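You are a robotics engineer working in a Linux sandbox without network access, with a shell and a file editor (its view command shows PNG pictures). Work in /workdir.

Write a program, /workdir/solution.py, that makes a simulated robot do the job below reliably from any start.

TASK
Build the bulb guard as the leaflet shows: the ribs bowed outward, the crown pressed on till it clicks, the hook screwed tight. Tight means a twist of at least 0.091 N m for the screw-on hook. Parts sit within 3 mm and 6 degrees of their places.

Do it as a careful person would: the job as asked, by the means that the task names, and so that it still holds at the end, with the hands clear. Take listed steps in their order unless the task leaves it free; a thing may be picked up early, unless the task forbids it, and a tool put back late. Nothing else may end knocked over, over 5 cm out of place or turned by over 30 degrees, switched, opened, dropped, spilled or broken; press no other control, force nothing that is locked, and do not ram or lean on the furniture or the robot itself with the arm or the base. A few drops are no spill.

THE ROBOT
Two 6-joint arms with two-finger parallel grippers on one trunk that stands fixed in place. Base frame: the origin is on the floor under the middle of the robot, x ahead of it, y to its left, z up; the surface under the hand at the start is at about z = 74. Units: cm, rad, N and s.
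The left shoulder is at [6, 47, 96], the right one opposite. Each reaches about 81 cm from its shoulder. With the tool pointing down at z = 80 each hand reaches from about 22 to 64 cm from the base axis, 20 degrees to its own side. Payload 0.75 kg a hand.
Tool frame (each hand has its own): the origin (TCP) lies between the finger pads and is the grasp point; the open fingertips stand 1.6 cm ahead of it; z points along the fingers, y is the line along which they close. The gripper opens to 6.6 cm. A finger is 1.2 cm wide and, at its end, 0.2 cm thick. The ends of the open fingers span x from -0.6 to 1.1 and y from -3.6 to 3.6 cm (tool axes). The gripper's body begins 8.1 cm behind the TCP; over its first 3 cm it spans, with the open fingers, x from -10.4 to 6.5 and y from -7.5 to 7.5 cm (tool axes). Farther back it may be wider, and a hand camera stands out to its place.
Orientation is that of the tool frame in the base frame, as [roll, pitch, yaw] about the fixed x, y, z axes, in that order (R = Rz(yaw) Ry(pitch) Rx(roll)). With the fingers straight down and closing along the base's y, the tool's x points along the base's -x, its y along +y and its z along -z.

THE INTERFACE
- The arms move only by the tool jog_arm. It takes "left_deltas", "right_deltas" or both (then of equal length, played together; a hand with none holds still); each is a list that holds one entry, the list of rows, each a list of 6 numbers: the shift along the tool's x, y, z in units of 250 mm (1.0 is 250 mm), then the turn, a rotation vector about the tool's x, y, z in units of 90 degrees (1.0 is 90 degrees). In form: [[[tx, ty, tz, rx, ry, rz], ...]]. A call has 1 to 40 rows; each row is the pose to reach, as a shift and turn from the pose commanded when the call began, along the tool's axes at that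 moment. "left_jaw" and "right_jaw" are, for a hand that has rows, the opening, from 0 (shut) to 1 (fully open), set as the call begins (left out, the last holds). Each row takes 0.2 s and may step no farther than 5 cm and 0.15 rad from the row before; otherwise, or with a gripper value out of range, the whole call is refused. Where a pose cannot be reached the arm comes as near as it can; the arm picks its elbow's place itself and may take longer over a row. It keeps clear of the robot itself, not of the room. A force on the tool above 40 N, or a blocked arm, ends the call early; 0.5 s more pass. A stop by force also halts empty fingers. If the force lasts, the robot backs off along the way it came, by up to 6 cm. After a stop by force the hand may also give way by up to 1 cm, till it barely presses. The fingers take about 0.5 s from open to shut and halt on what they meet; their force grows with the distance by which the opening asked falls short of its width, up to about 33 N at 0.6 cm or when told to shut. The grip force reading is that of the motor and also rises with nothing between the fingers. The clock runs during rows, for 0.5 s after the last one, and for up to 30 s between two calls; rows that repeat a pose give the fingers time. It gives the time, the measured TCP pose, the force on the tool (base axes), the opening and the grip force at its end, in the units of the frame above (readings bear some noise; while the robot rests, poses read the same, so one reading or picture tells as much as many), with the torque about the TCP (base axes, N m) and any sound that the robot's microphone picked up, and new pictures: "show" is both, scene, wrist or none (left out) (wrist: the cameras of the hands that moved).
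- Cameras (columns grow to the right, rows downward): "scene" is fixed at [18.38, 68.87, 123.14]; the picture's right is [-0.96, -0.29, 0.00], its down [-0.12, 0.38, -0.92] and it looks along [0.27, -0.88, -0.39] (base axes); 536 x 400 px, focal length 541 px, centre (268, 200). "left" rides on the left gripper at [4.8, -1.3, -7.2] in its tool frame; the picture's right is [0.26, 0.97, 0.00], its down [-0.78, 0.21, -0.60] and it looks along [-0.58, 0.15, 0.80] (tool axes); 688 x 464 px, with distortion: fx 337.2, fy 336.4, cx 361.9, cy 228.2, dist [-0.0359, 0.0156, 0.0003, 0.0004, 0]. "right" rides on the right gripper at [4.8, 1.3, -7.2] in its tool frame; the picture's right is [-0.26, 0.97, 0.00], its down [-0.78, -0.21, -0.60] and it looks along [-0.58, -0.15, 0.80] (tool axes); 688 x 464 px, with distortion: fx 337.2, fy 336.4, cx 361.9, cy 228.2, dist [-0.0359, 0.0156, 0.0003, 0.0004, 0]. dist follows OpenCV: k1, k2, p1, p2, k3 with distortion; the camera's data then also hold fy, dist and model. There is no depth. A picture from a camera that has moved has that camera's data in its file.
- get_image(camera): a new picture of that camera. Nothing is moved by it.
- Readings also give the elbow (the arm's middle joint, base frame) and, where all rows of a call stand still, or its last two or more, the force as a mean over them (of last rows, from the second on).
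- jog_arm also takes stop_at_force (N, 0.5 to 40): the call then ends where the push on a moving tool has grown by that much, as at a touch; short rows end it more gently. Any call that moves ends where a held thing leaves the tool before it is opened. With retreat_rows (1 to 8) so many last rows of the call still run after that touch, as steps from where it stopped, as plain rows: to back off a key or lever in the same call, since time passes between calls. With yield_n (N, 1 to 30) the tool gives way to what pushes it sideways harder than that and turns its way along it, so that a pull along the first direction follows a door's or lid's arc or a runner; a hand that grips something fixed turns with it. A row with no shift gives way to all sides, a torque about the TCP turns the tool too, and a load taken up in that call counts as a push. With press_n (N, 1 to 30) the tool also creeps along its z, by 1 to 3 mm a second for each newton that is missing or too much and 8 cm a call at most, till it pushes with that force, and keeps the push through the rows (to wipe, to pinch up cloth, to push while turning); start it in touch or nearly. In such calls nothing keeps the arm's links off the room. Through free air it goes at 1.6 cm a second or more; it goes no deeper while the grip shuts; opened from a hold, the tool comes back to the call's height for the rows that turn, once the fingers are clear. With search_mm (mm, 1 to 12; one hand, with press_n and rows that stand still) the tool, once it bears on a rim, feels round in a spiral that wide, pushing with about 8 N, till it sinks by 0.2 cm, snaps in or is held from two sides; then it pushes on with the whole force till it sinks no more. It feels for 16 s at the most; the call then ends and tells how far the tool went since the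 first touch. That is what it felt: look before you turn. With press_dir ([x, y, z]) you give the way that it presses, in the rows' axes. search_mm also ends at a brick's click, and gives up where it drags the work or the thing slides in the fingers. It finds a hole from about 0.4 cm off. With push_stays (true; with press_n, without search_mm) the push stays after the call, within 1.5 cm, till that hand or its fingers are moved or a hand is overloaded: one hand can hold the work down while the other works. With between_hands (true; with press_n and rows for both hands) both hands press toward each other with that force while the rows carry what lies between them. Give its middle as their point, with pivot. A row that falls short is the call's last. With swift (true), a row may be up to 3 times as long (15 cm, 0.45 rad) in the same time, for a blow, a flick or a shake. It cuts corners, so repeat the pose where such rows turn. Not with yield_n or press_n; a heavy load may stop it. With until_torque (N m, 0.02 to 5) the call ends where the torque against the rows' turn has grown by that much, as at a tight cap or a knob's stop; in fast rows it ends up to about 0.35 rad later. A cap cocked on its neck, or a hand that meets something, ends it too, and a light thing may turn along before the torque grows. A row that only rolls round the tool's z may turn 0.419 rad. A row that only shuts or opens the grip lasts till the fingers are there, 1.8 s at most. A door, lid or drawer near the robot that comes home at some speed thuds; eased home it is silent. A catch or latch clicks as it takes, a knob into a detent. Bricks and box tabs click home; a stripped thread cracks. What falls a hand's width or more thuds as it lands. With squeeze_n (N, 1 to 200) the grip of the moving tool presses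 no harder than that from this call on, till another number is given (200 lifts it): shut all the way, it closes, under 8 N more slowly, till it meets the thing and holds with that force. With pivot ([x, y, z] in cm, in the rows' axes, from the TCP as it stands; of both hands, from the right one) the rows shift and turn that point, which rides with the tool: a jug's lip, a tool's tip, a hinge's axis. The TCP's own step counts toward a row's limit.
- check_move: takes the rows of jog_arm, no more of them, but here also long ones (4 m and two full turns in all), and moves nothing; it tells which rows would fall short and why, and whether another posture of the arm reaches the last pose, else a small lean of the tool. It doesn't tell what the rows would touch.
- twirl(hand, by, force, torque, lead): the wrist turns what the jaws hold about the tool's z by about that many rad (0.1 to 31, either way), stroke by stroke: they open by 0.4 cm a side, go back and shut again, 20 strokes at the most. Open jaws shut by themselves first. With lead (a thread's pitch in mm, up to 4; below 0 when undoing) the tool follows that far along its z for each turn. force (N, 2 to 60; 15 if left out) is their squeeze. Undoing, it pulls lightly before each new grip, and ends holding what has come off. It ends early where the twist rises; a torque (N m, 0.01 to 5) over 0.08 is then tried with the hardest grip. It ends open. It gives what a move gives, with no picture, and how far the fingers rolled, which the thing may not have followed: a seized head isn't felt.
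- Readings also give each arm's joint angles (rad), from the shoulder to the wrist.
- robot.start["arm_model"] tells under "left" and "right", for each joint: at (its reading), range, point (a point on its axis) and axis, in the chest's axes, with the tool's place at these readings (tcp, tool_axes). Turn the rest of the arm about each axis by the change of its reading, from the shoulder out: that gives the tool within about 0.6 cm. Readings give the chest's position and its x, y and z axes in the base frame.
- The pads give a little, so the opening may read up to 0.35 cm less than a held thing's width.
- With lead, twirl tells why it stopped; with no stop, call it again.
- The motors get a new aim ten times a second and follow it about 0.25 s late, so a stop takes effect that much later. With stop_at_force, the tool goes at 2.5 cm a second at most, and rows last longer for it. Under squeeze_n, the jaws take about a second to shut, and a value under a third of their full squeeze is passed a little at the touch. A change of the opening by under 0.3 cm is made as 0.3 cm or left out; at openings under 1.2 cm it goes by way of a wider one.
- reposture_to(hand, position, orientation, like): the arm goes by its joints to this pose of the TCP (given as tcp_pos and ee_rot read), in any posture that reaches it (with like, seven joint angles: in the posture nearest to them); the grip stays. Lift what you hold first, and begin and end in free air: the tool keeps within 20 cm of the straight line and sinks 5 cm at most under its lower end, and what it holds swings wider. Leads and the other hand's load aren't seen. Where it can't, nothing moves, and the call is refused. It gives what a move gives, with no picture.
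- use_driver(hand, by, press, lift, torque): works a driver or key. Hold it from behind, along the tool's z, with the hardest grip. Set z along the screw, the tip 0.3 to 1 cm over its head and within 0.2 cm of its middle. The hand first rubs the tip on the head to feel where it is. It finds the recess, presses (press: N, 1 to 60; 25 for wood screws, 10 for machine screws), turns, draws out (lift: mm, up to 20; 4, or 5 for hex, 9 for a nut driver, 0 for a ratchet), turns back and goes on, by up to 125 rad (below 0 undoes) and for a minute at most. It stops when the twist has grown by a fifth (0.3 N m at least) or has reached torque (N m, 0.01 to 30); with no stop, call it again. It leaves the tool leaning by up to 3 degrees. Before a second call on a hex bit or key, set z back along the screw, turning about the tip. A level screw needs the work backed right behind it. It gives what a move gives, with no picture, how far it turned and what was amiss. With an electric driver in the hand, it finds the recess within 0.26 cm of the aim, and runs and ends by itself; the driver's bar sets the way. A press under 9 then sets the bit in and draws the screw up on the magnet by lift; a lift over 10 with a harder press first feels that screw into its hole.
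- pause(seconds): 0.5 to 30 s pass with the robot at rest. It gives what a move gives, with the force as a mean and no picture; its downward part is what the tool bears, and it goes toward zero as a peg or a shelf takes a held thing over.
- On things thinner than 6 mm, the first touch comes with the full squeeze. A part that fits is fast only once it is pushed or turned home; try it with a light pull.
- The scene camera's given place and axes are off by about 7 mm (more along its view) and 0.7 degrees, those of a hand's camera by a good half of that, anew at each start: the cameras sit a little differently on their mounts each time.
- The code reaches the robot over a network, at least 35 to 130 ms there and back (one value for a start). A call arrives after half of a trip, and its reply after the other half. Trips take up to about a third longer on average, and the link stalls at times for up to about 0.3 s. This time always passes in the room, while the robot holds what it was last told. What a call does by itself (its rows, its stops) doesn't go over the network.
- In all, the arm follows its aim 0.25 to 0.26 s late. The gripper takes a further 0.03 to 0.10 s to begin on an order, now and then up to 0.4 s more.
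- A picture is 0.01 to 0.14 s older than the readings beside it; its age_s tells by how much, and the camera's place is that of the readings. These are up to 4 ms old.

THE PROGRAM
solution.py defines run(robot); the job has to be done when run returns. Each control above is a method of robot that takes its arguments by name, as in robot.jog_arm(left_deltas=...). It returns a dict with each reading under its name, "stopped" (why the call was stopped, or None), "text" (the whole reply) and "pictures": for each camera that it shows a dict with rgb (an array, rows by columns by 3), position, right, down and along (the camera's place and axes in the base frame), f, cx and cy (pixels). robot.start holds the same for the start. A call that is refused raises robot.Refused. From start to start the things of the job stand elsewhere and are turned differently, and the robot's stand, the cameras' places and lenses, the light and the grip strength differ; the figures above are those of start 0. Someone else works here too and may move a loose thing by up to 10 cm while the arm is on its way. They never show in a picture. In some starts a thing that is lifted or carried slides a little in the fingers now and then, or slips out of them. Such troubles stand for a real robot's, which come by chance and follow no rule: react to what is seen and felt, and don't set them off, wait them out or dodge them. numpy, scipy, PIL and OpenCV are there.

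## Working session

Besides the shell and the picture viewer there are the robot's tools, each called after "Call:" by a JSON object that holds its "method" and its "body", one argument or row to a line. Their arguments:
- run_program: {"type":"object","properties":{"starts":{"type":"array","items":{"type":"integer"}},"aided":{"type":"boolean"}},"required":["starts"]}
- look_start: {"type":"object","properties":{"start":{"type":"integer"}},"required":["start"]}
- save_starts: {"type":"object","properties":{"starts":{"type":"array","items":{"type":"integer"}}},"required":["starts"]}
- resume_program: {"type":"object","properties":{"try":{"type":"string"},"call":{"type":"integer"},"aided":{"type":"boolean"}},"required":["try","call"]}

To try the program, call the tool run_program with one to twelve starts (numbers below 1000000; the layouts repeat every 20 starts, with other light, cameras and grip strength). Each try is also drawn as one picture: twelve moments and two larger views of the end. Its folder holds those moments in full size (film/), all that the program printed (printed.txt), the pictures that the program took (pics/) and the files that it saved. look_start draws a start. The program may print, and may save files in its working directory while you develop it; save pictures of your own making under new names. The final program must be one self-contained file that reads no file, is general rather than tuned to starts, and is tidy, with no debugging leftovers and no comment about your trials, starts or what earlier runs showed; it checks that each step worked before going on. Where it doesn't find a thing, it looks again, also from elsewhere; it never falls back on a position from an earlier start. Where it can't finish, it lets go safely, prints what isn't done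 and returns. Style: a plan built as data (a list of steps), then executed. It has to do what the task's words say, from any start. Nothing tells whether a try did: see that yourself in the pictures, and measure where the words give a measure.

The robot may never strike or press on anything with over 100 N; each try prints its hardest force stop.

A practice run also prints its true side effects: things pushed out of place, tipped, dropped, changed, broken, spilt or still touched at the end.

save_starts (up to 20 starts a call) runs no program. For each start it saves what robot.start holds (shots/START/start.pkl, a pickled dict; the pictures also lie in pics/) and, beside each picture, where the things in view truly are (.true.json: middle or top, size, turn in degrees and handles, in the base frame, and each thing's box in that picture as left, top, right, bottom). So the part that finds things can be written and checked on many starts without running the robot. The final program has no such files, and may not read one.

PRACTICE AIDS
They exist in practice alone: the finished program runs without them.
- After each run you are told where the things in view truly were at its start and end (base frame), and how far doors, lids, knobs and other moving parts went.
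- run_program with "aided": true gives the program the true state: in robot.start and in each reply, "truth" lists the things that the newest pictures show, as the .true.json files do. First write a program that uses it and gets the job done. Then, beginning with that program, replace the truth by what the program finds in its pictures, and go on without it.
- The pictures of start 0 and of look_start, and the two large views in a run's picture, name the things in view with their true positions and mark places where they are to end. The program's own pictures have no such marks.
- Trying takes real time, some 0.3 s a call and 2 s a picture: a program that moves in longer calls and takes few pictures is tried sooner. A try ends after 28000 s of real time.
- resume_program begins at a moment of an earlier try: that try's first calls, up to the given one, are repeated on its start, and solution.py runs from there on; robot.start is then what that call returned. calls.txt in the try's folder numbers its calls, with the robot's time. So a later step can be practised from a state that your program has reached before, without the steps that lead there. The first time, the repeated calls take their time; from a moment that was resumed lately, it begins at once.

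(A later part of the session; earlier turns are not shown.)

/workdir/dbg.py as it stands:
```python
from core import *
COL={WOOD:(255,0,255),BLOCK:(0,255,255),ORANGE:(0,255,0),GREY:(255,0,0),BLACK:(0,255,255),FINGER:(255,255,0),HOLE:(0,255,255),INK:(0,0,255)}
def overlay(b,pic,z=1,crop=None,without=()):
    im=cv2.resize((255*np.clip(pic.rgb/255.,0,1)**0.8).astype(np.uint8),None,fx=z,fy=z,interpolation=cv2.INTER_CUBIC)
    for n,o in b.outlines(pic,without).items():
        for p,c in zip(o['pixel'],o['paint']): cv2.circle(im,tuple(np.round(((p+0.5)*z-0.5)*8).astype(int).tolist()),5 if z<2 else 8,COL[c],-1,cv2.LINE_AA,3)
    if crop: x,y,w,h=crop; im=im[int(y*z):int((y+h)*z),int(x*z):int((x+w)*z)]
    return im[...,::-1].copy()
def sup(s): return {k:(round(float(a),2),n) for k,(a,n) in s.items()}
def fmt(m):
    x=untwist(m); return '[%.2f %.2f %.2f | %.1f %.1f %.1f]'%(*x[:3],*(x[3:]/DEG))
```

Call:
{"method": "run_program", "body": {
  "starts": [2,10,5,7]
}}

```text
start 2: the program crashed; ended at 15 s after 8 calls; force stops 0; side effects: none; picture: runs/040_start2/film.png
truly, at the start (base frame, cm): guard collar middle [43.1, -0.6, 76.9], turned -92.0 degrees; holder bush middle [36.0, 12.6, 77.3], turned -92.0 degrees; curved guard rib middle [39.4, 20.0, 82.9], turned -2.0 degrees; curved guard rib middle [39.6, 26.2, 82.9], turned -2.0 degrees; curved guard rib middle [39.8, 32.4, 82.9], turned -2.0 degrees; curved guard rib middle [37.2, -21.0, 82.9], turned -2.0 degrees; curved guard rib middle [37.0, -27.2, 82.9], turned -2.0 degrees; curved guard rib middle [36.9, -33.4, 82.9], turned -2.0 degrees; guard hoop middle [51.1, 18.1, 76.8], turned -92.0 degrees; guard crown middle [51.1, -17.9, 77.7], turned -92.0 degrees; screw-on hook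 middle [35.7, -13.0, 78.9], turned -92.0 degrees; bulb guard jig board middle [43.1, -0.6, 75.6], turned -92.0 degrees; bulb guard leaflet middle [73.3, 5.2, 87.3], turned -93.0 degrees
truly, at the end (base frame, cm): guard collar middle [43.1, -0.6, 76.9], turned -92.0 degrees; holder bush middle [36.0, 12.6, 77.3], turned -92.0 degrees; curved guard rib middle [39.4, 20.0, 82.9], turned -2.0 degrees; curved guard rib middle [39.6, 26.2, 82.9], turned -2.0 degrees; curved guard rib middle [39.8, 32.4, 82.9], turned -2.0 degrees; curved guard rib middle [37.2, -21.0, 82.9], turned -2.0 degrees; curved guard rib middle [37.0, -27.2, 82.9], turned -2.0 degrees; curved guard rib middle [36.9, -33.4, 82.9], turned -2.0 degrees; guard hoop middle [51.1, 18.1, 76.8], turned -92.0 degrees; guard crown middle [51.1, -17.9, 77.7], turned -92.0 degrees; screw-on hook middle [35.7, -13.0, 78.9], turned -92.0 degrees; bulb guard jig board middle [43.1, -0.6, 75.6], turned -92.0 degrees; bulb guard leaflet middle [73.3, 5.2, 87.3], turned -93.0 degrees
Traceback (most recent call last):
  File "solution.py", line 8, in run
    ok=carry_out(w,*step); w.mark(str(k))
  File "/workdir/core.py", line 1535, in carry_out
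    action(builder, *arguments)
    ~~~~~~^^^^^^^^^^^^^^^^^^^^^
  File "/workdir/core.py", line 1313, in survey
    self.rest(hand)
    ~~~~~~~~~^^^^^^
  File "/workdir/core.py", line 1068, in rest
    if not self.load(hand) and np.linalg.norm(self.arms[hand].tool[:3, 3] - goal[:3, 3]) > 4:
           ~~~~~~~~~^^^^^^
TypeError: make.<locals>.Dev.load() missing 1 required positional argument: 'path'

start 10: the program crashed; ended at 14 s after 8 calls; force stops 0; side effects: none; picture: runs/040_start10/film.png
truly, at the start (base frame, cm): guard collar middle [49.7, 1.3, 76.9], turned -90.0 degrees; holder bush middle [42.2, 14.3, 77.3], turned -90.0 degrees; curved guard rib middle [45.4, 21.8, 82.9], turned 0.0 degrees; curved guard rib middle [45.4, 28.0, 82.9], turned 0.0 degrees; curved guard rib middle [45.5, 34.2, 82.9], turned 0.0 degrees; curved guard rib middle [44.3, -19.2, 82.9], turned 0.0 degrees; curved guard rib middle [44.3, -25.4, 82.9], turned 0.0 degrees; curved guard rib middle [44.3, -31.6, 82.9], turned 0.0 degrees; guard hoop middle [57.2, 20.3, 76.8], turned -90.0 degrees; guard crown middle [58.1, -15.7, 77.7], turned -90.0 degrees; screw-on hook middle [42.6, -11.2, 78.9], turned -90.0 degrees; bulb guard jig board middle [49.7, 1.3, 75.6], turned -90.0 degrees
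truly, at the end (base frame, cm): guard collar middle [49.7, 1.3, 76.9], turned -90.0 degrees; holder bush middle [42.2, 14.3, 77.3], turned -90.0 degrees; curved guard rib middle [45.4, 21.8, 82.9], turned 0.0 degrees; curved guard rib middle [45.4, 28.0, 82.9], turned 0.0 degrees; curved guard rib middle [45.5, 34.2, 82.9], turned 0.0 degrees; curved guard rib middle [44.3, -19.2, 82.9], turned 0.0 degrees; curved guard rib middle [44.3, -25.4, 82.9], turned 0.0 degrees; curved guard rib middle [44.3, -31.6, 82.9], turned 0.0 degrees; guard hoop middle [57.2, 20.3, 76.8], turned -90.0 degrees; guard crown middle [58.1, -15.7, 77.7], turned -90.0 degrees; screw-on hook middle [42.6, -11.2, 78.9], turned -90.0 degrees; bulb guard jig board middle [49.7, 1.3, 75.6], turned -90.0 degrees; bulb guard leaflet middle [80.0, -0.3, 87.3], turned -100.0 degrees
Traceback (most recent call last):
  File "solution.py", line 8, in run
    ok=carry_out(w,*step); w.mark(str(k))
  File "/workdir/core.py", line 1535, in carry_out
    action(builder, *arguments)
    ~~~~~~^^^^^^^^^^^^^^^^^^^^^
  File "/workdir/core.py", line 1313, in survey
    self.rest(hand)
    ~~~~~~~~~^^^^^^
  File "/workdir/core.py", line 1068, in rest
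    if not self.load(hand) and np.linalg.norm(self.arms[hand].tool[:3, 3] - goal[:3, 3]) > 4:
           ~~~~~~~~~^^^^^^
TypeError: make.<locals>.Dev.load() missing 1 required positional argument: 'path'

start 5: the program crashed; ended at 16 s after 8 calls; force stops 0; side effects: none; picture: runs/040_start5/film.png
truly, at the start (base frame, cm): guard collar middle [41.9, 15.1, 76.9], turned -90.0 degrees; holder bush middle [34.3, 28.1, 77.3], turned -90.0 degrees; curved guard rib middle [37.5, 35.6, 82.9], turned 0.0 degrees; curved guard rib middle [37.4, 41.8, 82.9], turned 0.0 degrees; curved guard rib middle [37.4, 48.0, 82.9], turned 0.0 degrees; curved guard rib middle [36.7, -5.4, 82.9], turned 0.0 degrees; curved guard rib middle [36.7, -11.6, 82.9], turned 0.0 degrees; curved guard rib middle [36.7, -17.8, 82.9], turned 0.0 degrees; guard hoop middle [49.3, 34.1, 76.8], turned -90.0 degrees; guard crown middle [50.5, -1.9, 77.7], turned -90.0 degrees; screw-on hook middle [34.9, 2.5, 78.9], turned -90.0 degrees; bulb guard jig board middle [41.9, 15.1, 75.6], turned -90.0 degrees; bulb guard leaflet middle [70.0, 9.6, 87.3], turned -91.0 degrees
truly, at the end (base frame, cm): guard collar middle [41.9, 15.1, 76.9], turned -90.0 degrees; holder bush middle [34.3, 28.1, 77.3], turned -90.0 degrees; curved guard rib middle [37.5, 35.6, 82.9], turned 0.0 degrees; curved guard rib middle [37.4, 41.8, 82.9], turned 0.0 degrees; curved guard rib middle [37.4, 48.0, 82.9], turned 0.0 degrees; curved guard rib middle [36.7, -5.4, 82.9], turned 0.0 degrees; curved guard rib middle [36.7, -11.6, 82.9], turned 0.0 degrees; curved guard rib middle [36.7, -17.8, 82.9], turned 0.0 degrees; guard hoop middle [49.3, 34.1, 76.8], turned -90.0 degrees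; guard crown middle [50.5, -1.9, 77.7], turned -90.0 degrees; screw-on hook middle [34.9, 2.5, 78.9], turned -90.0 degrees; bulb guard jig board middle [41.9, 15.1, 75.6], turned -90.0 degrees; bulb guard leaflet middle [70.0, 9.6, 87.3], turned -91.0 degrees; folded yellow t-shirt middle [61.5, -42.2, 77.1], turned -89.0 degrees; folded yellow t-shirt middle [62.5, -41.8, 75.0], turned -91.0 degrees
Traceback (most recent call last):
  File "solution.py", line 8, in run
    ok=carry_out(w,*step); w.mark(str(k))
  File "/workdir/core.py", line 1535, in carry_out
    action(builder, *arguments)
    ~~~~~~^^^^^^^^^^^^^^^^^^^^^
  File "/workdir/core.py", line 1313, in survey
    self.rest(hand)
    ~~~~~~~~~^^^^^^
  File "/workdir/core.py", line 1068, in rest
    if not self.load(hand) and np.linalg.norm(self.arms[hand].tool[:3, 3] - goal[:3, 3]) > 4:
           ~~~~~~~~~^^^^^^
TypeError: make.<locals>.Dev.load() missing 1 required positional argument: 'path'

start 7: the program crashed; ended at 15 s after 8 calls; force stops 0; side effects: none; picture: runs/040_start7/film.png
truly, at the start (base frame, cm): guard collar middle [43.9, 13.9, 76.9], turned -92.0 degrees; holder bush middle [36.9, 27.2, 77.3], turned -92.0 degrees; curved guard rib middle [40.4, 34.5, 82.9], turned -2.0 degrees; curved guard rib middle [40.6, 40.7, 82.9], turned -2.0 degrees; curved guard rib middle [40.9, 46.9, 82.9], turned -2.0 degrees; curved guard rib middle [37.8, -6.4, 82.9], turned -2.0 degrees; curved guard rib middle [37.5, -12.6, 82.9], turned -2.0 degrees; curved guard rib middle [37.3, -18.8, 82.9], turned -2.0 degrees; guard hoop middle [52.1, 32.6, 76.8], turned -92.0 degrees; guard crown middle [51.7, -3.5, 77.7], turned -92.0 degrees; screw-on hook middle [36.4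, 1.6, 78.9], turned -92.0 degrees; bulb guard jig board middle [43.9, 13.9, 75.6], turned -92.0 degrees
truly, at the end (base frame, cm): guard collar middle [43.9, 13.9, 76.9], turned -92.0 degrees; holder bush middle [36.9, 27.2, 77.3], turned -92.0 degrees; curved guard rib middle [40.4, 34.5, 82.9], turned -2.0 degrees; curved guard rib middle [40.6, 40.7, 82.9], turned -2.0 degrees; curved guard rib middle [40.9, 46.9, 82.9], turned -2.0 degrees; curved guard rib middle [37.8, -6.4, 82.9], turned -2.0 degrees; curved guard rib middle [37.5, -12.6, 82.9], turned -2.0 degrees; curved guard rib middle [37.3, -18.8, 82.9], turned -2.0 degrees; guard hoop middle [52.1, 32.6, 76.8], turned -92.0 degrees; guard crown middle [51.7, -3.5, 77.7], turned -92.0 degrees; screw-on hook middle [36.4, 1.6, 78.9], turned -92.0 degrees; bulb guard jig board middle [43.9, 13.9, 75.6], turned -92.0 degrees; bulb guard leaflet middle [77.1, 11.8, 87.3], turned -88.0 degrees; folded yellow t-shirt middle [61.5, -42.2, 77.1], turned -89.0 degrees
Traceback (most recent call last):
  File "solution.py", line 8, in run
    ok=carry_out(w,*step); w.mark(str(k))
  File "/workdir/core.py", line 1535, in carry_out
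    action(builder, *arguments)
    ~~~~~~^^^^^^^^^^^^^^^^^^^^^
  File "/workdir/core.py", line 1313, in survey
    self.rest(hand)
    ~~~~~~~~~^^^^^^
  File "/workdir/core.py", line 1068, in rest
    if not self.load(hand) and np.linalg.norm(self.arms[hand].tool[:3, 3] - goal[:3, 3]) > 4:
           ~~~~~~~~~^^^^^^
TypeError: make.<locals>.Dev.load() missing 1 required positional argument: 'path'
```

```bash
cd /workdir; ls; wc -l src/*.py; cat solution.py; cat dev2.py; cat build.py
```

```text
__pycache__
an1.py
an2.py
an3.py
ba.pkl
ba.py
bench.py
build.py
core.py
dbg.py
dev.py
dev2.py
fing.pkl
fing.py
kin.py
mont.py
my
pics
plot.py
rp.sh
runs
shapes.py
shots
solution.py
src
start0
t1.py
t2.py
t3.py
t4.py
t5.py
t6.py
t7.py
t8.py
t9.py
vis.py
zoom.py
  236 src/a_geometry.py
  168 src/b_pictures.py
  253 src/c_belief.py
  153 src/d_arm.py
  196 src/e_cell.py
  257 src/f_hands.py
  234 src/g_job.py
   28 src/h_plan.py
 1525 total
import sys,time; sys.path.insert(0,'/workdir')
from dev2 import *
RESUME=None
def run(robot):
    w=make(Builder)(robot) if not RESUME else make(Builder).load(robot,'/workdir/runs/%s/mark_%d.pkl'%RESUME)
    for k,step in enumerate(PLAN):
        if RESUME and k<=RESUME[1]: continue
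        ok=carry_out(w,*step); w.mark(str(k))
        if not ok: print('FAILED',step[0]); return
import sys,pickle,os,json
from dbg import *
import core
np.set_printoptions(precision=2,suppress=True,linewidth=200)
START=pickle.load(open('/workdir/shots/2/start.pkl','rb'))
def make(base):
  class Dev(base):
    n=0; keep=True; verbose=True
    def call(s,control,**a):
        s.n+=1
        r=base.call(s,control,**a)
        if control=='get_image': s.raw=getattr(s,'raw',[])[-1:]+[(a['camera'],r['pictures'][a['camera']])]
        if r.get('truth'): s.truth=r['truth']
        extra={k:v for k,v in r.items() if not k.startswith(('left_','right_','chest')) and k not in('stopped','text','time','pictures','taken','truth') and 'joints allow' not in k}
        extra={k:v for k,v in extra.items() if not k.startswith('stopped')}
        if extra or r['stopped']: print('   call',s.n,control,str(r['stopped']).replace('; the commanded pose is now the measured one','; c=m')[:200],str(extra)[:300])
        return r
    def picture(s,c):
        p=base.picture(s,c); s.pre=pickle.dumps(s.belief); return p
    def look(s,*c,**k):
        s.raw=[]
        r=base.look(s,*c,**k)
        if s.keep:
            pickle.dump((s.pre,s.raw,s.restlessness,s.belief),open('l%04d.pkl'%s.n,'wb'))
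            for p in s.pictures: cv2.imwrite('o%04d_%s.jpg'%(s.n,p.camera[0]),overlay(s.belief,p,2))
        if s.verbose and min([v[0] for v in s.seen.values() if v[1]>=12]+[1])<0.6: print('look',s.n,c,' '.join('%s:%.0f/%d'%(n.replace(' ',''),v[0]*100,v[1]) for n,v in s.seen.items() if v[0]<0.6 and v[1]>=12))
        return r
    def mark(s,tag):
        s.call('pause',seconds=0.5)
        robot,pics=s.robot,s.pictures; s.robot=None; s.pictures=[]; s.raw=[]
        d=dict(s.__dict__); arms=d.pop('arms'); d['arms']={h:{k:v for k,v in a.__dict__.items() if k!='cell'} for h,a in arms.items()}
        pickle.dump(d,open('mark_%s.pkl'%tag,'wb')); s.robot=robot; s.pictures=pics
        print('M%s@%d'%(tag,s.n),end=' ')
    @classmethod
    def load(cls,robot,path):
        s=cls.__new__(cls); d=pickle.load(open(path,'rb')); arms=d.pop('arms'); s.__dict__.update(d); s.robot=robot; s.arms={}
        for h,v in arms.items():
            a=Arm.__new__(Arm); a.__dict__.update(v); a.cell=s; s.arms[h]=a
        s.heard=''
        for h in HANDS: s.belief.chains[h].__init__(START['arm_model'][h],START['chest position']) if not hasattr(s.belief.chains[h],'roll') else None
        s.read(robot.start); return s
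    def true(s,*names):
        s.call('get_image',camera='scene')
        for t in s.truth['things'] if isinstance(s.truth,dict) else s.truth:
            if any(n in t['name'] for n in names): print('  true',t['name'],t['centre'],t['yaw'],t['tilt'],t['foot_top_z'])
  return Dev

def replay(path,base=None):
    """a worker that stands just before a logged look"""
    pre,raw,rest,post=pickle.load(open(path,'rb'))
    base=base or Builder
    w=base.__new__(base); w.belief=pickle.loads(pre); w.restlessness=rest; w.post=post; w.cams=[c for c,_ in raw]
    pics={c:Picture(p,c+' camera') for c,p in raw}; w.picture=lambda c:pics[c]; w.pictures=list(pics.values())
    return w
import glob
src='\n\n'.join(open(f).read() for f in sorted(glob.glob('/workdir/src/*.py')))
open('/workdir/core.py','w').write(src)
```

```bash
cd /workdir; cat src/a_geometry.py src/b_pictures.py
```

```text
import itertools

import cv2
import numpy as np
from scipy.spatial import cKDTree
from scipy.spatial.transform import Rotation

# ---------------------------------------------------------------- poses (cm, rad)

DEG = np.pi / 180
DOWN = np.diag([-1.0, 1.0, -1.0])


def skew(w):
    return np.array([[0, -w[2], w[1]], [w[2], 0, -w[0]], [-w[1], w[0], 0]], float)


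def rotation(w):
    angle, k = np.linalg.norm(w), skew(w)
    if angle < 1e-9:
        return np.eye(3) + k
    return np.eye(3) + np.sin(angle) / angle * k + (1 - np.cos(angle)) / angle**2 * k @ k


def pose(turn=None, at=(0, 0, 0)):
    m = np.eye(4)
    m[:3, 3] = at
    if turn is not None:
        m[:3, :3] = turn
    return m


def shift(x=0.0, y=0.0, z=0.0):
    return pose(None, (x, y, z))


def about(axis, degrees):
    return pose(rotation(np.eye(3)["xyz".index(axis)] * degrees * DEG))


def inverse(m):
    return pose(m[:3, :3].T, -m[:3, :3].T @ m[:3, 3])


def twist(x):
    return pose(rotation(x[3:]), x[:3])


def untwist(m):
    return np.r_[m[:3, 3], Rotation.from_matrix(m[:3, :3]).as_rotvec()]


def adjoint(m):
    turn = m[:3, :3]
    return np.block([[turn, skew(m[:3, 3]) @ turn], [np.zeros((3, 3)), turn]])


def apply(m, points):
    return np.asarray(points, float) @ m[:3, :3].T + m[:3, 3]


def squared_up(axes):
    u, _, v = np.linalg.svd(np.array(axes, float).T)
    return u @ v


def between(a, b, t):
    step = untwist(inverse(a) @ b)
    return a @ twist(step * t)


def heading(m):
    return np.arctan2(m[1, 0], m[0, 0]) / DEG


def tilt(m):
    return np.arccos(np.clip(m[2, 2], -1, 1)) / DEG


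def wrapped(degrees, period=360):
    return (degrees + period / 2) % period - period / 2


def spread(xy=0.0, z=0.0, tip=0.0, yaw=0.0):
    """Standard deviations of a pose, from cm and degrees."""
    return np.array([xy, xy, z, tip * DEG, tip * DEG, yaw * DEG])


# ---------------------------------------------------------------- shapes of the parts

WOOD, BLOCK, ORANGE, GREY, BLACK, FINGER, HOLE, INK, ROOM = range(9)


class Mesh:
    """Quad surfaces, each a grid of rings with one paint, and flat marks drawn on them."""

    def __init__(self, surfaces, marks=(), floor=False):
        verts, faces, paint, edges = [], [], [], []
        for grid, colour in surfaces:
            rows, cols = grid.shape[:2]
            i, j = [a.ravel() for a in np.indices((rows - 1, cols))]
            k = (j + 1) % cols
            quads = np.c_[i * cols + j, i * cols + k, (i + 1) * cols + k, (i + 1) * cols + j]
            quads += sum(map(len, verts))
            face = i * cols + j + len(paint)
            edges.append(np.c_[quads[:, 1], quads[:, 2], face, face - j + k])
            edges.append(np.c_[quads[:, 2], quads[:, 3], face, face + cols][i < rows - 2])
            verts.append(grid.reshape(-1, 3))
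            faces.append(quads)
            paint += [colour] * len(quads)
        self.verts, self.faces, self.edges = np.vstack(verts), np.vstack(faces), np.vstack(edges)
        self.paint, self.floor = np.array(paint), floor
        corners = self.verts[self.faces]
        normal = np.cross(corners[:, 2] - corners[:, 0], corners[:, 3] - corners[:, 1])
        self.normal = normal / (np.linalg.norm(normal, axis=1)[:, None] + 1e-12)
        self.centre = corners.mean(1)
        self.sharp = (self.normal[self.edges[:, 2]] * self.normal[self.edges[:, 3]]).sum(1) < 0.6
        self.starts = np.vstack([self.verts[self.edges[:, 0]]] + [p for p, _ in marks])
        self.ends = np.vstack([self.verts[self.edges[:, 1]]] + [np.roll(p, -1, 0) for p, _ in marks])
        self.edge_paint = np.concatenate([self.paint[self.edges[:, 2]]] + [[c] * len(p) for p, c in marks])
        along = np.vstack([self.starts + t * (self.ends - self.starts) for t in (0, 0.25, 0.5, 0.75)])
        self.cloud = along[np.unique(np.round(along / 0.6), axis=0, return_index=True)[1]]


def circle(radius, z, n=40):
    angle = np.arange(n) * 2 * np.pi / n
    radius = radius * (1 + (np.pi / n) ** 2 / 3)
    return np.c_[radius * np.cos(angle), radius * np.sin(angle), np.full(n, z)]


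def lathe(profile, n=40):
    return np.array([circle(radius, z, n) for radius, z in profile])


def rect(x0, x1, y0, y1, z):
    return np.array([[x0, y0, z], [x1, y0, z], [x1, y1, z], [x0, y1, z]], float)


def capped(rings):
    first, last = [np.tile(ring.mean(0), (len(ring), 1)) for ring in (rings[0], rings[-1])]
    return np.array([first, *rings, last])


def box(x0, x1, y0, y1, z0, z1):
    return capped([rect(x0, x1, y0, y1, z0), rect(x0, x1, y0, y1, z1)])


def sweep(path, section):
    """A section (across, y) drawn along a path in the x-z plane."""
    path = np.array(path, float)
    way = np.diff(path, axis=0)
    way /= np.linalg.norm(way, axis=1)[:, None]
    mitre = np.vstack([way[:1], way[:-1] + way[1:], way[-1:]])
    mitre /= (mitre * np.vstack([way, way[-1:]])).sum(1)[:, None]
    return capped([np.c_[p[0] + section[:, 0] * u[1], section[:, 1], p[1] - section[:, 0] * u[0]]
                   for p, u in zip(path, mitre)])


def rounded(path, cut):
    path = np.array(path, float)
    out = [path[0]]
    for a, b, c in zip(path, path[1:], path[2:]):
        p, q = [b + (end - b) / np.linalg.norm(end - b) * cut for end in (a, c)]
        out += [(1 - t) ** 2 * p + 2 * t * (1 - t) * b + t * t * q for t in (0, 0.33, 0.67, 1)]
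    return out + [path[-1]]


TIP = np.array([0.36, 0.0, 1.68])  # midway between the fingertips, in the tool frame
BOARD_HALF = (15.5, 37.0)
HOLDERS = [(-6.0, 20.5), (-6.0, 26.7), (-6.0, 32.9), (-7.0, -20.5), (-7.0, -26.7), (-7.0, -32.9)]
COLLAR_TOP, SLOT_RADIUS = 1.6, 3.0
RIB_LINE = [(0, 0), (0, 2.67), (2.2, 5.5), (2.2, 9.45), (0.48, 11.96), (0.48, 13.8)]


def board_mesh():
    xs, ys = np.linspace(-1, 1, 7) * BOARD_HALF[0], np.linspace(-1, 1, 14) * BOARD_HALF[1]
    rim = np.array([(x, ys[0]) for x in xs[:-1]] + [(xs[-1], y) for y in ys[:-1]]
                   + [(x, ys[-1]) for x in xs[:0:-1]] + [(xs[0], y) for y in ys[:0:-1]])
    levels = [(0, -2.1), (1, -2.1)] + [(scale, 0) for scale in (1, 0.8, 0.6, 0.4, 0.2, 0)]
    rings = np.array([np.c_[rim * scale, np.full(len(rim), z)] for scale, z in levels])
    return Mesh([(rings, WOOD)], [(circle(4.655, 0, 48), INK)], floor=True)


def finger_mesh(opening):
    """Both fingers: the tapering tips, and behind them a rough hull that only hides things."""
    surfaces = []
    for side in (1, -1):
        rings = []
        for back in (7.0, 5.3, 3.6, 1.8, 0.0):
            y = sorted(side * (opening / 2 + d) for d in (0.01 + 0.095 * back, 0.18 + 0.441 * back))
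            rings.append(rect(-0.14 - 0.355 * back, 0.86 + 0.196 * back, *y, 1.68 - back))
        surfaces.append((capped(rings), FINGER))
        y = sorted(side * (opening / 2 + d) for d in (0.5, 3.7))
        surfaces.append((box(-2.6, 2.4, *y, -6.0, -4.2), ROOM))
    return Mesh(surfaces)


SLOT_MARKS = [(apply(about("z", 60 * k), rect(2.735, 3.275, -0.52, 0.52, COLLAR_TOP)), HOLE) for k in range(6)]
HOOK_ARCH = [(1.42 * np.cos(a), 3.82 + 1.42 * np.sin(a)) for a in np.linspace(0, 180, 13) * DEG]
MESHES = {
    "board": board_mesh(),
    "holders": Mesh([(box(x - 0.97, x + 0.97, y - 1.215, y + 1.215, 0, 1.2), BLOCK) for x, y in HOLDERS]),
    "collar": Mesh([(lathe([(2.1, 0.8), (2.1, 0), (3.9, 0), (3.9, 1.6), (2.1, 1.6), (2.1, 0.8)]), ORANGE)],
                   SLOT_MARKS),
    "bush": Mesh([(lathe([(1.7, 1), (1.7, 0), (2.05, 0), (2.05, 1.2), (2.5, 1.2), (2.5, 1.43), (2.04, 1.43),
                          (2.04, 2.47), (1.7, 2.47), (1.7, 1)], 32), BLACK)]),
    "rib": Mesh([(sweep(rounded(RIB_LINE, 0.8), rect(-0.223, 0.223, -0.5, 0.5, 0)), GREY),
                 (box(2.42, 2.92, -0.5, 0.5, 6.43, 6.775), GREY)]),
    "hoop": Mesh([(lathe([(5.55, 0.7), (5.55, 0), (5.93, 0), (5.93, 1.38), (5.55, 1.38), (5.55, 0.7)], 48),
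                   ORANGE)]),
    "crown": Mesh([(lathe([(0, 0), (4.27, 0), (4.27, 1.25), (2.7, 1.25), (1.19, 1.25)]), ORANGE),
                   (lathe([(1.19, 1.25), (1.19, 2.53), (0.32, 2.53), (0.32, 3.33), (0, 3.33)], 20), ORANGE)]),
    "hook": Mesh([(lathe([(0, 0), (1.3, 0), (1.3, 1.1), (0.3, 1.46), (0.3, 2.1), (0, 2.1)], 24), BLACK),
                  (sweep(HOOK_ARCH, circle(0.28, 0, 10)), BLACK)]),
}


def round_probes(paint, inner, outer, top):
    return paint, circle(inner, top, 16), np.array([circle(outer, z, 16) for z in (0, top)])


def board_probes():
    sides = [(x * BOARD_HALF[0], y, 0, x, 0, 0) for x in (1, -1) for y in np.linspace(-33, 33, 12)]
    ends = [(x, y * BOARD_HALF[1], 0, 0, y, 0) for y in (1, -1) for x in np.linspace(-12, 12, 9)]
    rim, outward = np.hsplit(np.array(sides + ends), 2)
    return WOOD, rim - 1.5 * outward, np.array([rim + 1.5 * outward - [0, 0, z] for z in (0, 2.1)])


# For searching: a paint, points on the thing, and for each of them two points beside it.
PROBES = {"board": board_probes(), "collar": round_probes(ORANGE, 3.4, 4.6, 1.6),
          "bush": round_probes(BLACK, 1.85, 3.1, 2.0), "hoop": round_probes(ORANGE, 5.74, 6.7, 1.0),
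          "crown": round_probes(ORANGE, 3.7, 5.0, 1.25), "hook": round_probes(BLACK, 0.8, 2.0, 1.2)}


def kind(name):
    return name.split()[0]
# ---------------------------------------------------------------- pictures


def soft(x):
    return 0.5 + 0.5 * np.tanh(x)


def sample(image, pixels):
    pixels = np.asarray(pixels, np.float32)
    return cv2.remap(image, pixels[..., 0], pixels[..., 1], cv2.INTER_LINEAR, borderMode=cv2.BORDER_REPLICATE)


class Picture:
    """An undistorted picture with one soft mask for each paint, judged against the board's wood."""

    def __init__(self, data, camera):
        rgb = np.ascontiguousarray(data["rgb"])
        self.camera = camera
        self.size = np.array(rgb.shape[1::-1])
        self.focal = np.array([data["f"], data.get("fy", data["f"])])
        self.centre = np.array([data["cx"], data["cy"]])
        self.read = pose(squared_up([data["right"], data["down"], data["along"]]), data["position"])
        if "dist" in data:
            lens = np.array([[self.focal[0], 0, self.centre[0]], [0, self.focal[1], self.centre[1]], [0, 0, 1]])
            maps = cv2.initUndistortRectifyMap(lens, np.array(data["dist"], float), None, lens,
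                                               tuple(self.size.tolist()), cv2.CV_32FC1)
            rgb = cv2.remap(rgb, *maps, cv2.INTER_CUBIC, borderMode=cv2.BORDER_REPLICATE)
        self.rgb = cv2.GaussianBlur(rgb.astype(np.float32), (0, 0), 0.6)
        log = np.log(self.rgb + 6)
        red, blue, light = log[..., 0] - log[..., 1], log[..., 2] - log[..., 1], np.log(self.rgb.mean(2) + 6)
        wood = (red > 0.05) & (red < 0.32) & (blue < -0.22) & (blue > -0.55) & (light > 4.3)
        red, blue, light = [a - np.float32(np.median(a[wood]) if wood.sum() > 2000 else usual)
                            for a, usual in ((red, 0.18), (blue, -0.34), (light, 5.0))]
        lit = soft((light + 1.0) / 0.15)
        dark = soft((2 * np.maximum(blue - 0.05, 0) - light - 0.95) / 0.25) * soft((0.25 - red) / 0.08)
        grey = soft((blue - 0.17) / 0.07) * soft((red + 0.35) / 0.04) * soft((-red - 0.05) / 0.06) * lit
        self.light, self.bluish = light, soft((blue - red - 0.25) / 0.15)
        self.masks = {
            ORANGE: soft((red - 0.23) / 0.07) * soft((light + 1.3) / 0.15),
            WOOD: soft((0.09 - red) / 0.04) * soft((red + 0.15) / 0.05) * soft((0.17 - blue) / 0.06) * lit,
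            BLOCK: soft((red - 0.08) / 0.04) * soft((0.3 - red) / 0.05),
            HOLE: soft((-light - 0.6) / 0.25) * soft((red - 0.1) / 0.08),
            GREY: grey, BLACK: np.maximum(dark, grey), FINGER: dark}

    def pixels(self, points):
        return points[..., :2] / np.maximum(points[..., 2:], 0.5) * self.focal + self.centre

    def seek(self, outline, reach):
        """Looks along each outline sample's normal for its edge; stores where it is and how clear."""
        steps = np.arange(-reach - 3, reach + 3.01, 0.5)
        lines = outline["pixel"][:, None] + steps[:, None] * outline["normal"][:, None]
        rgb = sample(self.rgb, lines)
        slope = np.linalg.norm(rgb[:, 2:] - rgb[:, :-2], axis=2)[:, 4:-4]
        steps, score = steps[5:-5], np.zeros_like(slope)
        for paint in np.unique(outline["paint"]):
            rows = (outline["paint"] == paint) & ~outline["plain"]
            if rows.any() and paint == INK:
                light = sample(self.light, lines[rows])
                score[rows] = (np.minimum(light[:, :-10], light[:, 10:]) - light[:, 5:-5]) / 0.25
                slope[rows] = ((light[:, :-10] + light[:, 10:]) / 2 - light[:, 5:-5]) * 100
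            elif rows.any():
                for image in [self.masks[paint]] + [self.bluish] * (paint in (GREY, BLACK)):
                    mask = sample(image, lines[rows])
                    drop = (mask[:, :-10] + mask[:, 2:-8] - mask[:, 10:] - mask[:, 8:-2]) / 2
                    score[rows] = np.maximum(score[rows], drop)
        if reach <= 3:
            score = np.maximum(score, np.where(outline["plain"], 0.6, 0.35)[:, None])
        slope = np.maximum(slope, 0)
        peak = np.zeros(slope.shape, bool)
        peak[:, 1:-1] = (slope[:, 1:-1] >= slope[:, :-2]) & (slope[:, 1:-1] > slope[:, 2:])
        merit = np.clip(score, 0, 1) * slope / (slope + 8) * peak / (1 + 0.5 * (steps / reach) ** 2)
        row, best = np.arange(len(merit)), np.clip(merit.argmax(1), 1, len(steps) - 2)
        a, b, c = slope[row, best - 1], slope[row, best], slope[row, best + 1]
        offset = steps[best] + 0.5 * np.clip(0.5 * (a - c) / np.minimum(a - 2 * b + c, -1e-6), -0.5, 0.5)
        outline["hit"] = outline["pixel"] + offset[:, None] * outline["normal"]
        outline["weight"] = (np.clip((score[row, best] - 0.2) / 0.3, 0, 1) * np.clip((b - 3) / 10, 0, 1)
                             * peak[row, best] * np.where(outline["plain"], 0.4, 1))

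    def motion(self, outline, placed):
        """How far each sample moves along its normal for a twist of the thing in the camera's frame."""
        points = apply(placed, outline["point"])
        across = outline["normal"] * self.focal / points[:, 2:]
        gradient = np.c_[across, -(across * points[:, :2]).sum(1) / points[:, 2]]
        return np.c_[gradient, np.cross(points, gradient)]

    def misfit(self, outline, placed):
        return ((self.pixels(apply(placed, outline["point"])) - outline["hit"]) * outline["normal"]).sum(1)

    def best_shift(self, outlines, span):
        """The shift in pixels that best lays the outlines on their paints."""
        steps = np.arange(-span, span + 1, 2.0)
        shifts = np.array(list(itertools.product(steps, steps)))
        total = np.zeros(len(shifts))
        for outline in outlines:
            for paint in set(outline["paint"][~outline["plain"]]) - {INK}:
                rows = np.flatnonzero((outline["paint"] == paint) & ~outline["plain"])
                worth = min(len(rows), np.sqrt(60 * len(rows)))
                rows = rows[::max(1, len(rows) // 100)]
                mask = cv2.GaussianBlur(self.masks[paint], (0, 0), 1.5)
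                for side in (1, -1):
                    spots = outline["pixel"][rows] - side * 3 * outline["normal"][rows]
                    total += side * worth * sample(mask, spots + shifts[:, None]).mean(1)
        return shifts[np.argmax(total / (1 + 0.2 * (shifts**2).sum(1) / span**2))]


class Render:
    """Which face each pixel would show, for things given as name: (mesh, pose in the camera's frame)."""

    def __init__(self, picture, things):
        self.picture, self.things, self.front = picture, things, {}
        quads, order, normals, centres, owners, paints = [], [], [], [], [], []
        for number, (name, (mesh, placed)) in enumerate(things.items()):
            verts, centre = apply(placed, mesh.verts), apply(placed, mesh.centre)
            normal = mesh.normal @ placed[:3, :3].T
            self.front[name] = (normal * centre).sum(1) < 0
            quad = picture.pixels(verts)[mesh.faces]
            shown = (self.front[name] & (verts[mesh.faces][..., 2].min(1) > 1.0)
                     & (quad.max(1) > 0).all(1) & (quad.min(1) < picture.size).all(1))
            quads.append(quad[shown])
            order.append(np.linalg.norm(centre[shown], axis=1) + 1e3 * mesh.floor)
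            normals.append(normal[shown])
            centres.append(centre[shown])
            owners.append(np.full(shown.sum(), number))
            paints.append(mesh.paint[shown])
        self.normal, self.centre = np.vstack(normals + [[0, 0, -1]]), np.vstack(centres + [[0, 0, 1e4]])
        self.owner, self.paint = np.concatenate(owners + [[-1]]), np.concatenate(paints + [[ROOM]])
        self.faces = np.full(picture.size[::-1], -1, np.int32)
        quads = np.round(np.vstack(quads) * 8).astype(np.int32)
        for face in np.argsort(-np.concatenate(order)).tolist():
            cv2.fillConvexPoly(self.faces, quads[face], face, 8, 3)

    def face_at(self, pixels):
        x, y = np.clip(np.round(pixels).astype(int), 0, self.picture.size - 1).T
        return self.faces[y, x]

    def outline(self, name):
        """Samples, 3 pixels apart, of the thing's edges that nothing hides."""
        (mesh, placed), picture = self.things[name], self.picture
        one, other = self.front[name][mesh.edges[:, 2]], self.front[name][mesh.edges[:, 3]]
        marks = apply(placed, mesh.starts[len(one):]) @ placed[:3, 2] < 0
        chosen = np.flatnonzero(np.r_[(one != other) | (one & other & mesh.sharp), marks]
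                                & (mesh.edge_paint != ROOM))
        a, b = apply(placed, mesh.starts[chosen]), apply(placed, mesh.ends[chosen])
        run = picture.pixels(b) - picture.pixels(a)
        length = np.linalg.norm(run, axis=1) * (a[:, 2] > 1) * (b[:, 2] > 1)
        travelled = np.arange(1.5, length.sum(), 3.0)
        k = np.searchsorted(np.cumsum(length), travelled)
        share = (1 - (np.cumsum(length)[k] - travelled) / length[k])[:, None]
        edge, point = chosen[k], a[k] + share * (b[k] - a[k])
        pixel = picture.pixels(point)
        outward = np.r_[np.where(one, 1.0, -1.0), np.ones(len(marks))][edge]
        normal = np.c_[-run[k, 1], run[k, 0]] * (outward / length[k])[:, None]
        seen = (pixel > 4).all(1) & (pixel < picture.size - 5).all(1)
        for aside in (-1.5, 0.0, 2.0):
            face = self.face_at(pixel + aside * normal)
            plane, height = (self.centre[face] * self.normal[face]).sum(1), (point * self.normal[face]).sum(1)
            behind = (1 - plane / np.minimum(height, -1e-6)) * np.linalg.norm(point, axis=1) > 0.3
            own = (self.owner[face] == list(self.things).index(name)) & (height - plane > -0.06)
            seen &= ~behind | own
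        paint, ground = mesh.edge_paint[edge], self.paint[self.face_at(pixel + 2.5 * normal)]
        plain = (np.r_[one & other, np.zeros(len(marks), bool)][edge] | (ground == paint)
                 | (np.isin(ground, (BLACK, FINGER)) & np.isin(paint, (BLACK, FINGER))))
        point = mesh.starts[edge] + share * (mesh.ends[edge] - mesh.starts[edge])
        seen &= (paint != FINGER) | (~plain & (point[:, 2] > -1.5))
        # A rib's foot is easily taken for the edge of a slot, so it counts only against plain wood.
        seen &= (paint != GREY) | (point[:, 2] > 0.02) | (ground == WOOD)
        samples = dict(point=point, pixel=pixel, normal=normal, paint=paint, plain=plain)
        return {key: value[seen] for key, value in samples.items()}
```

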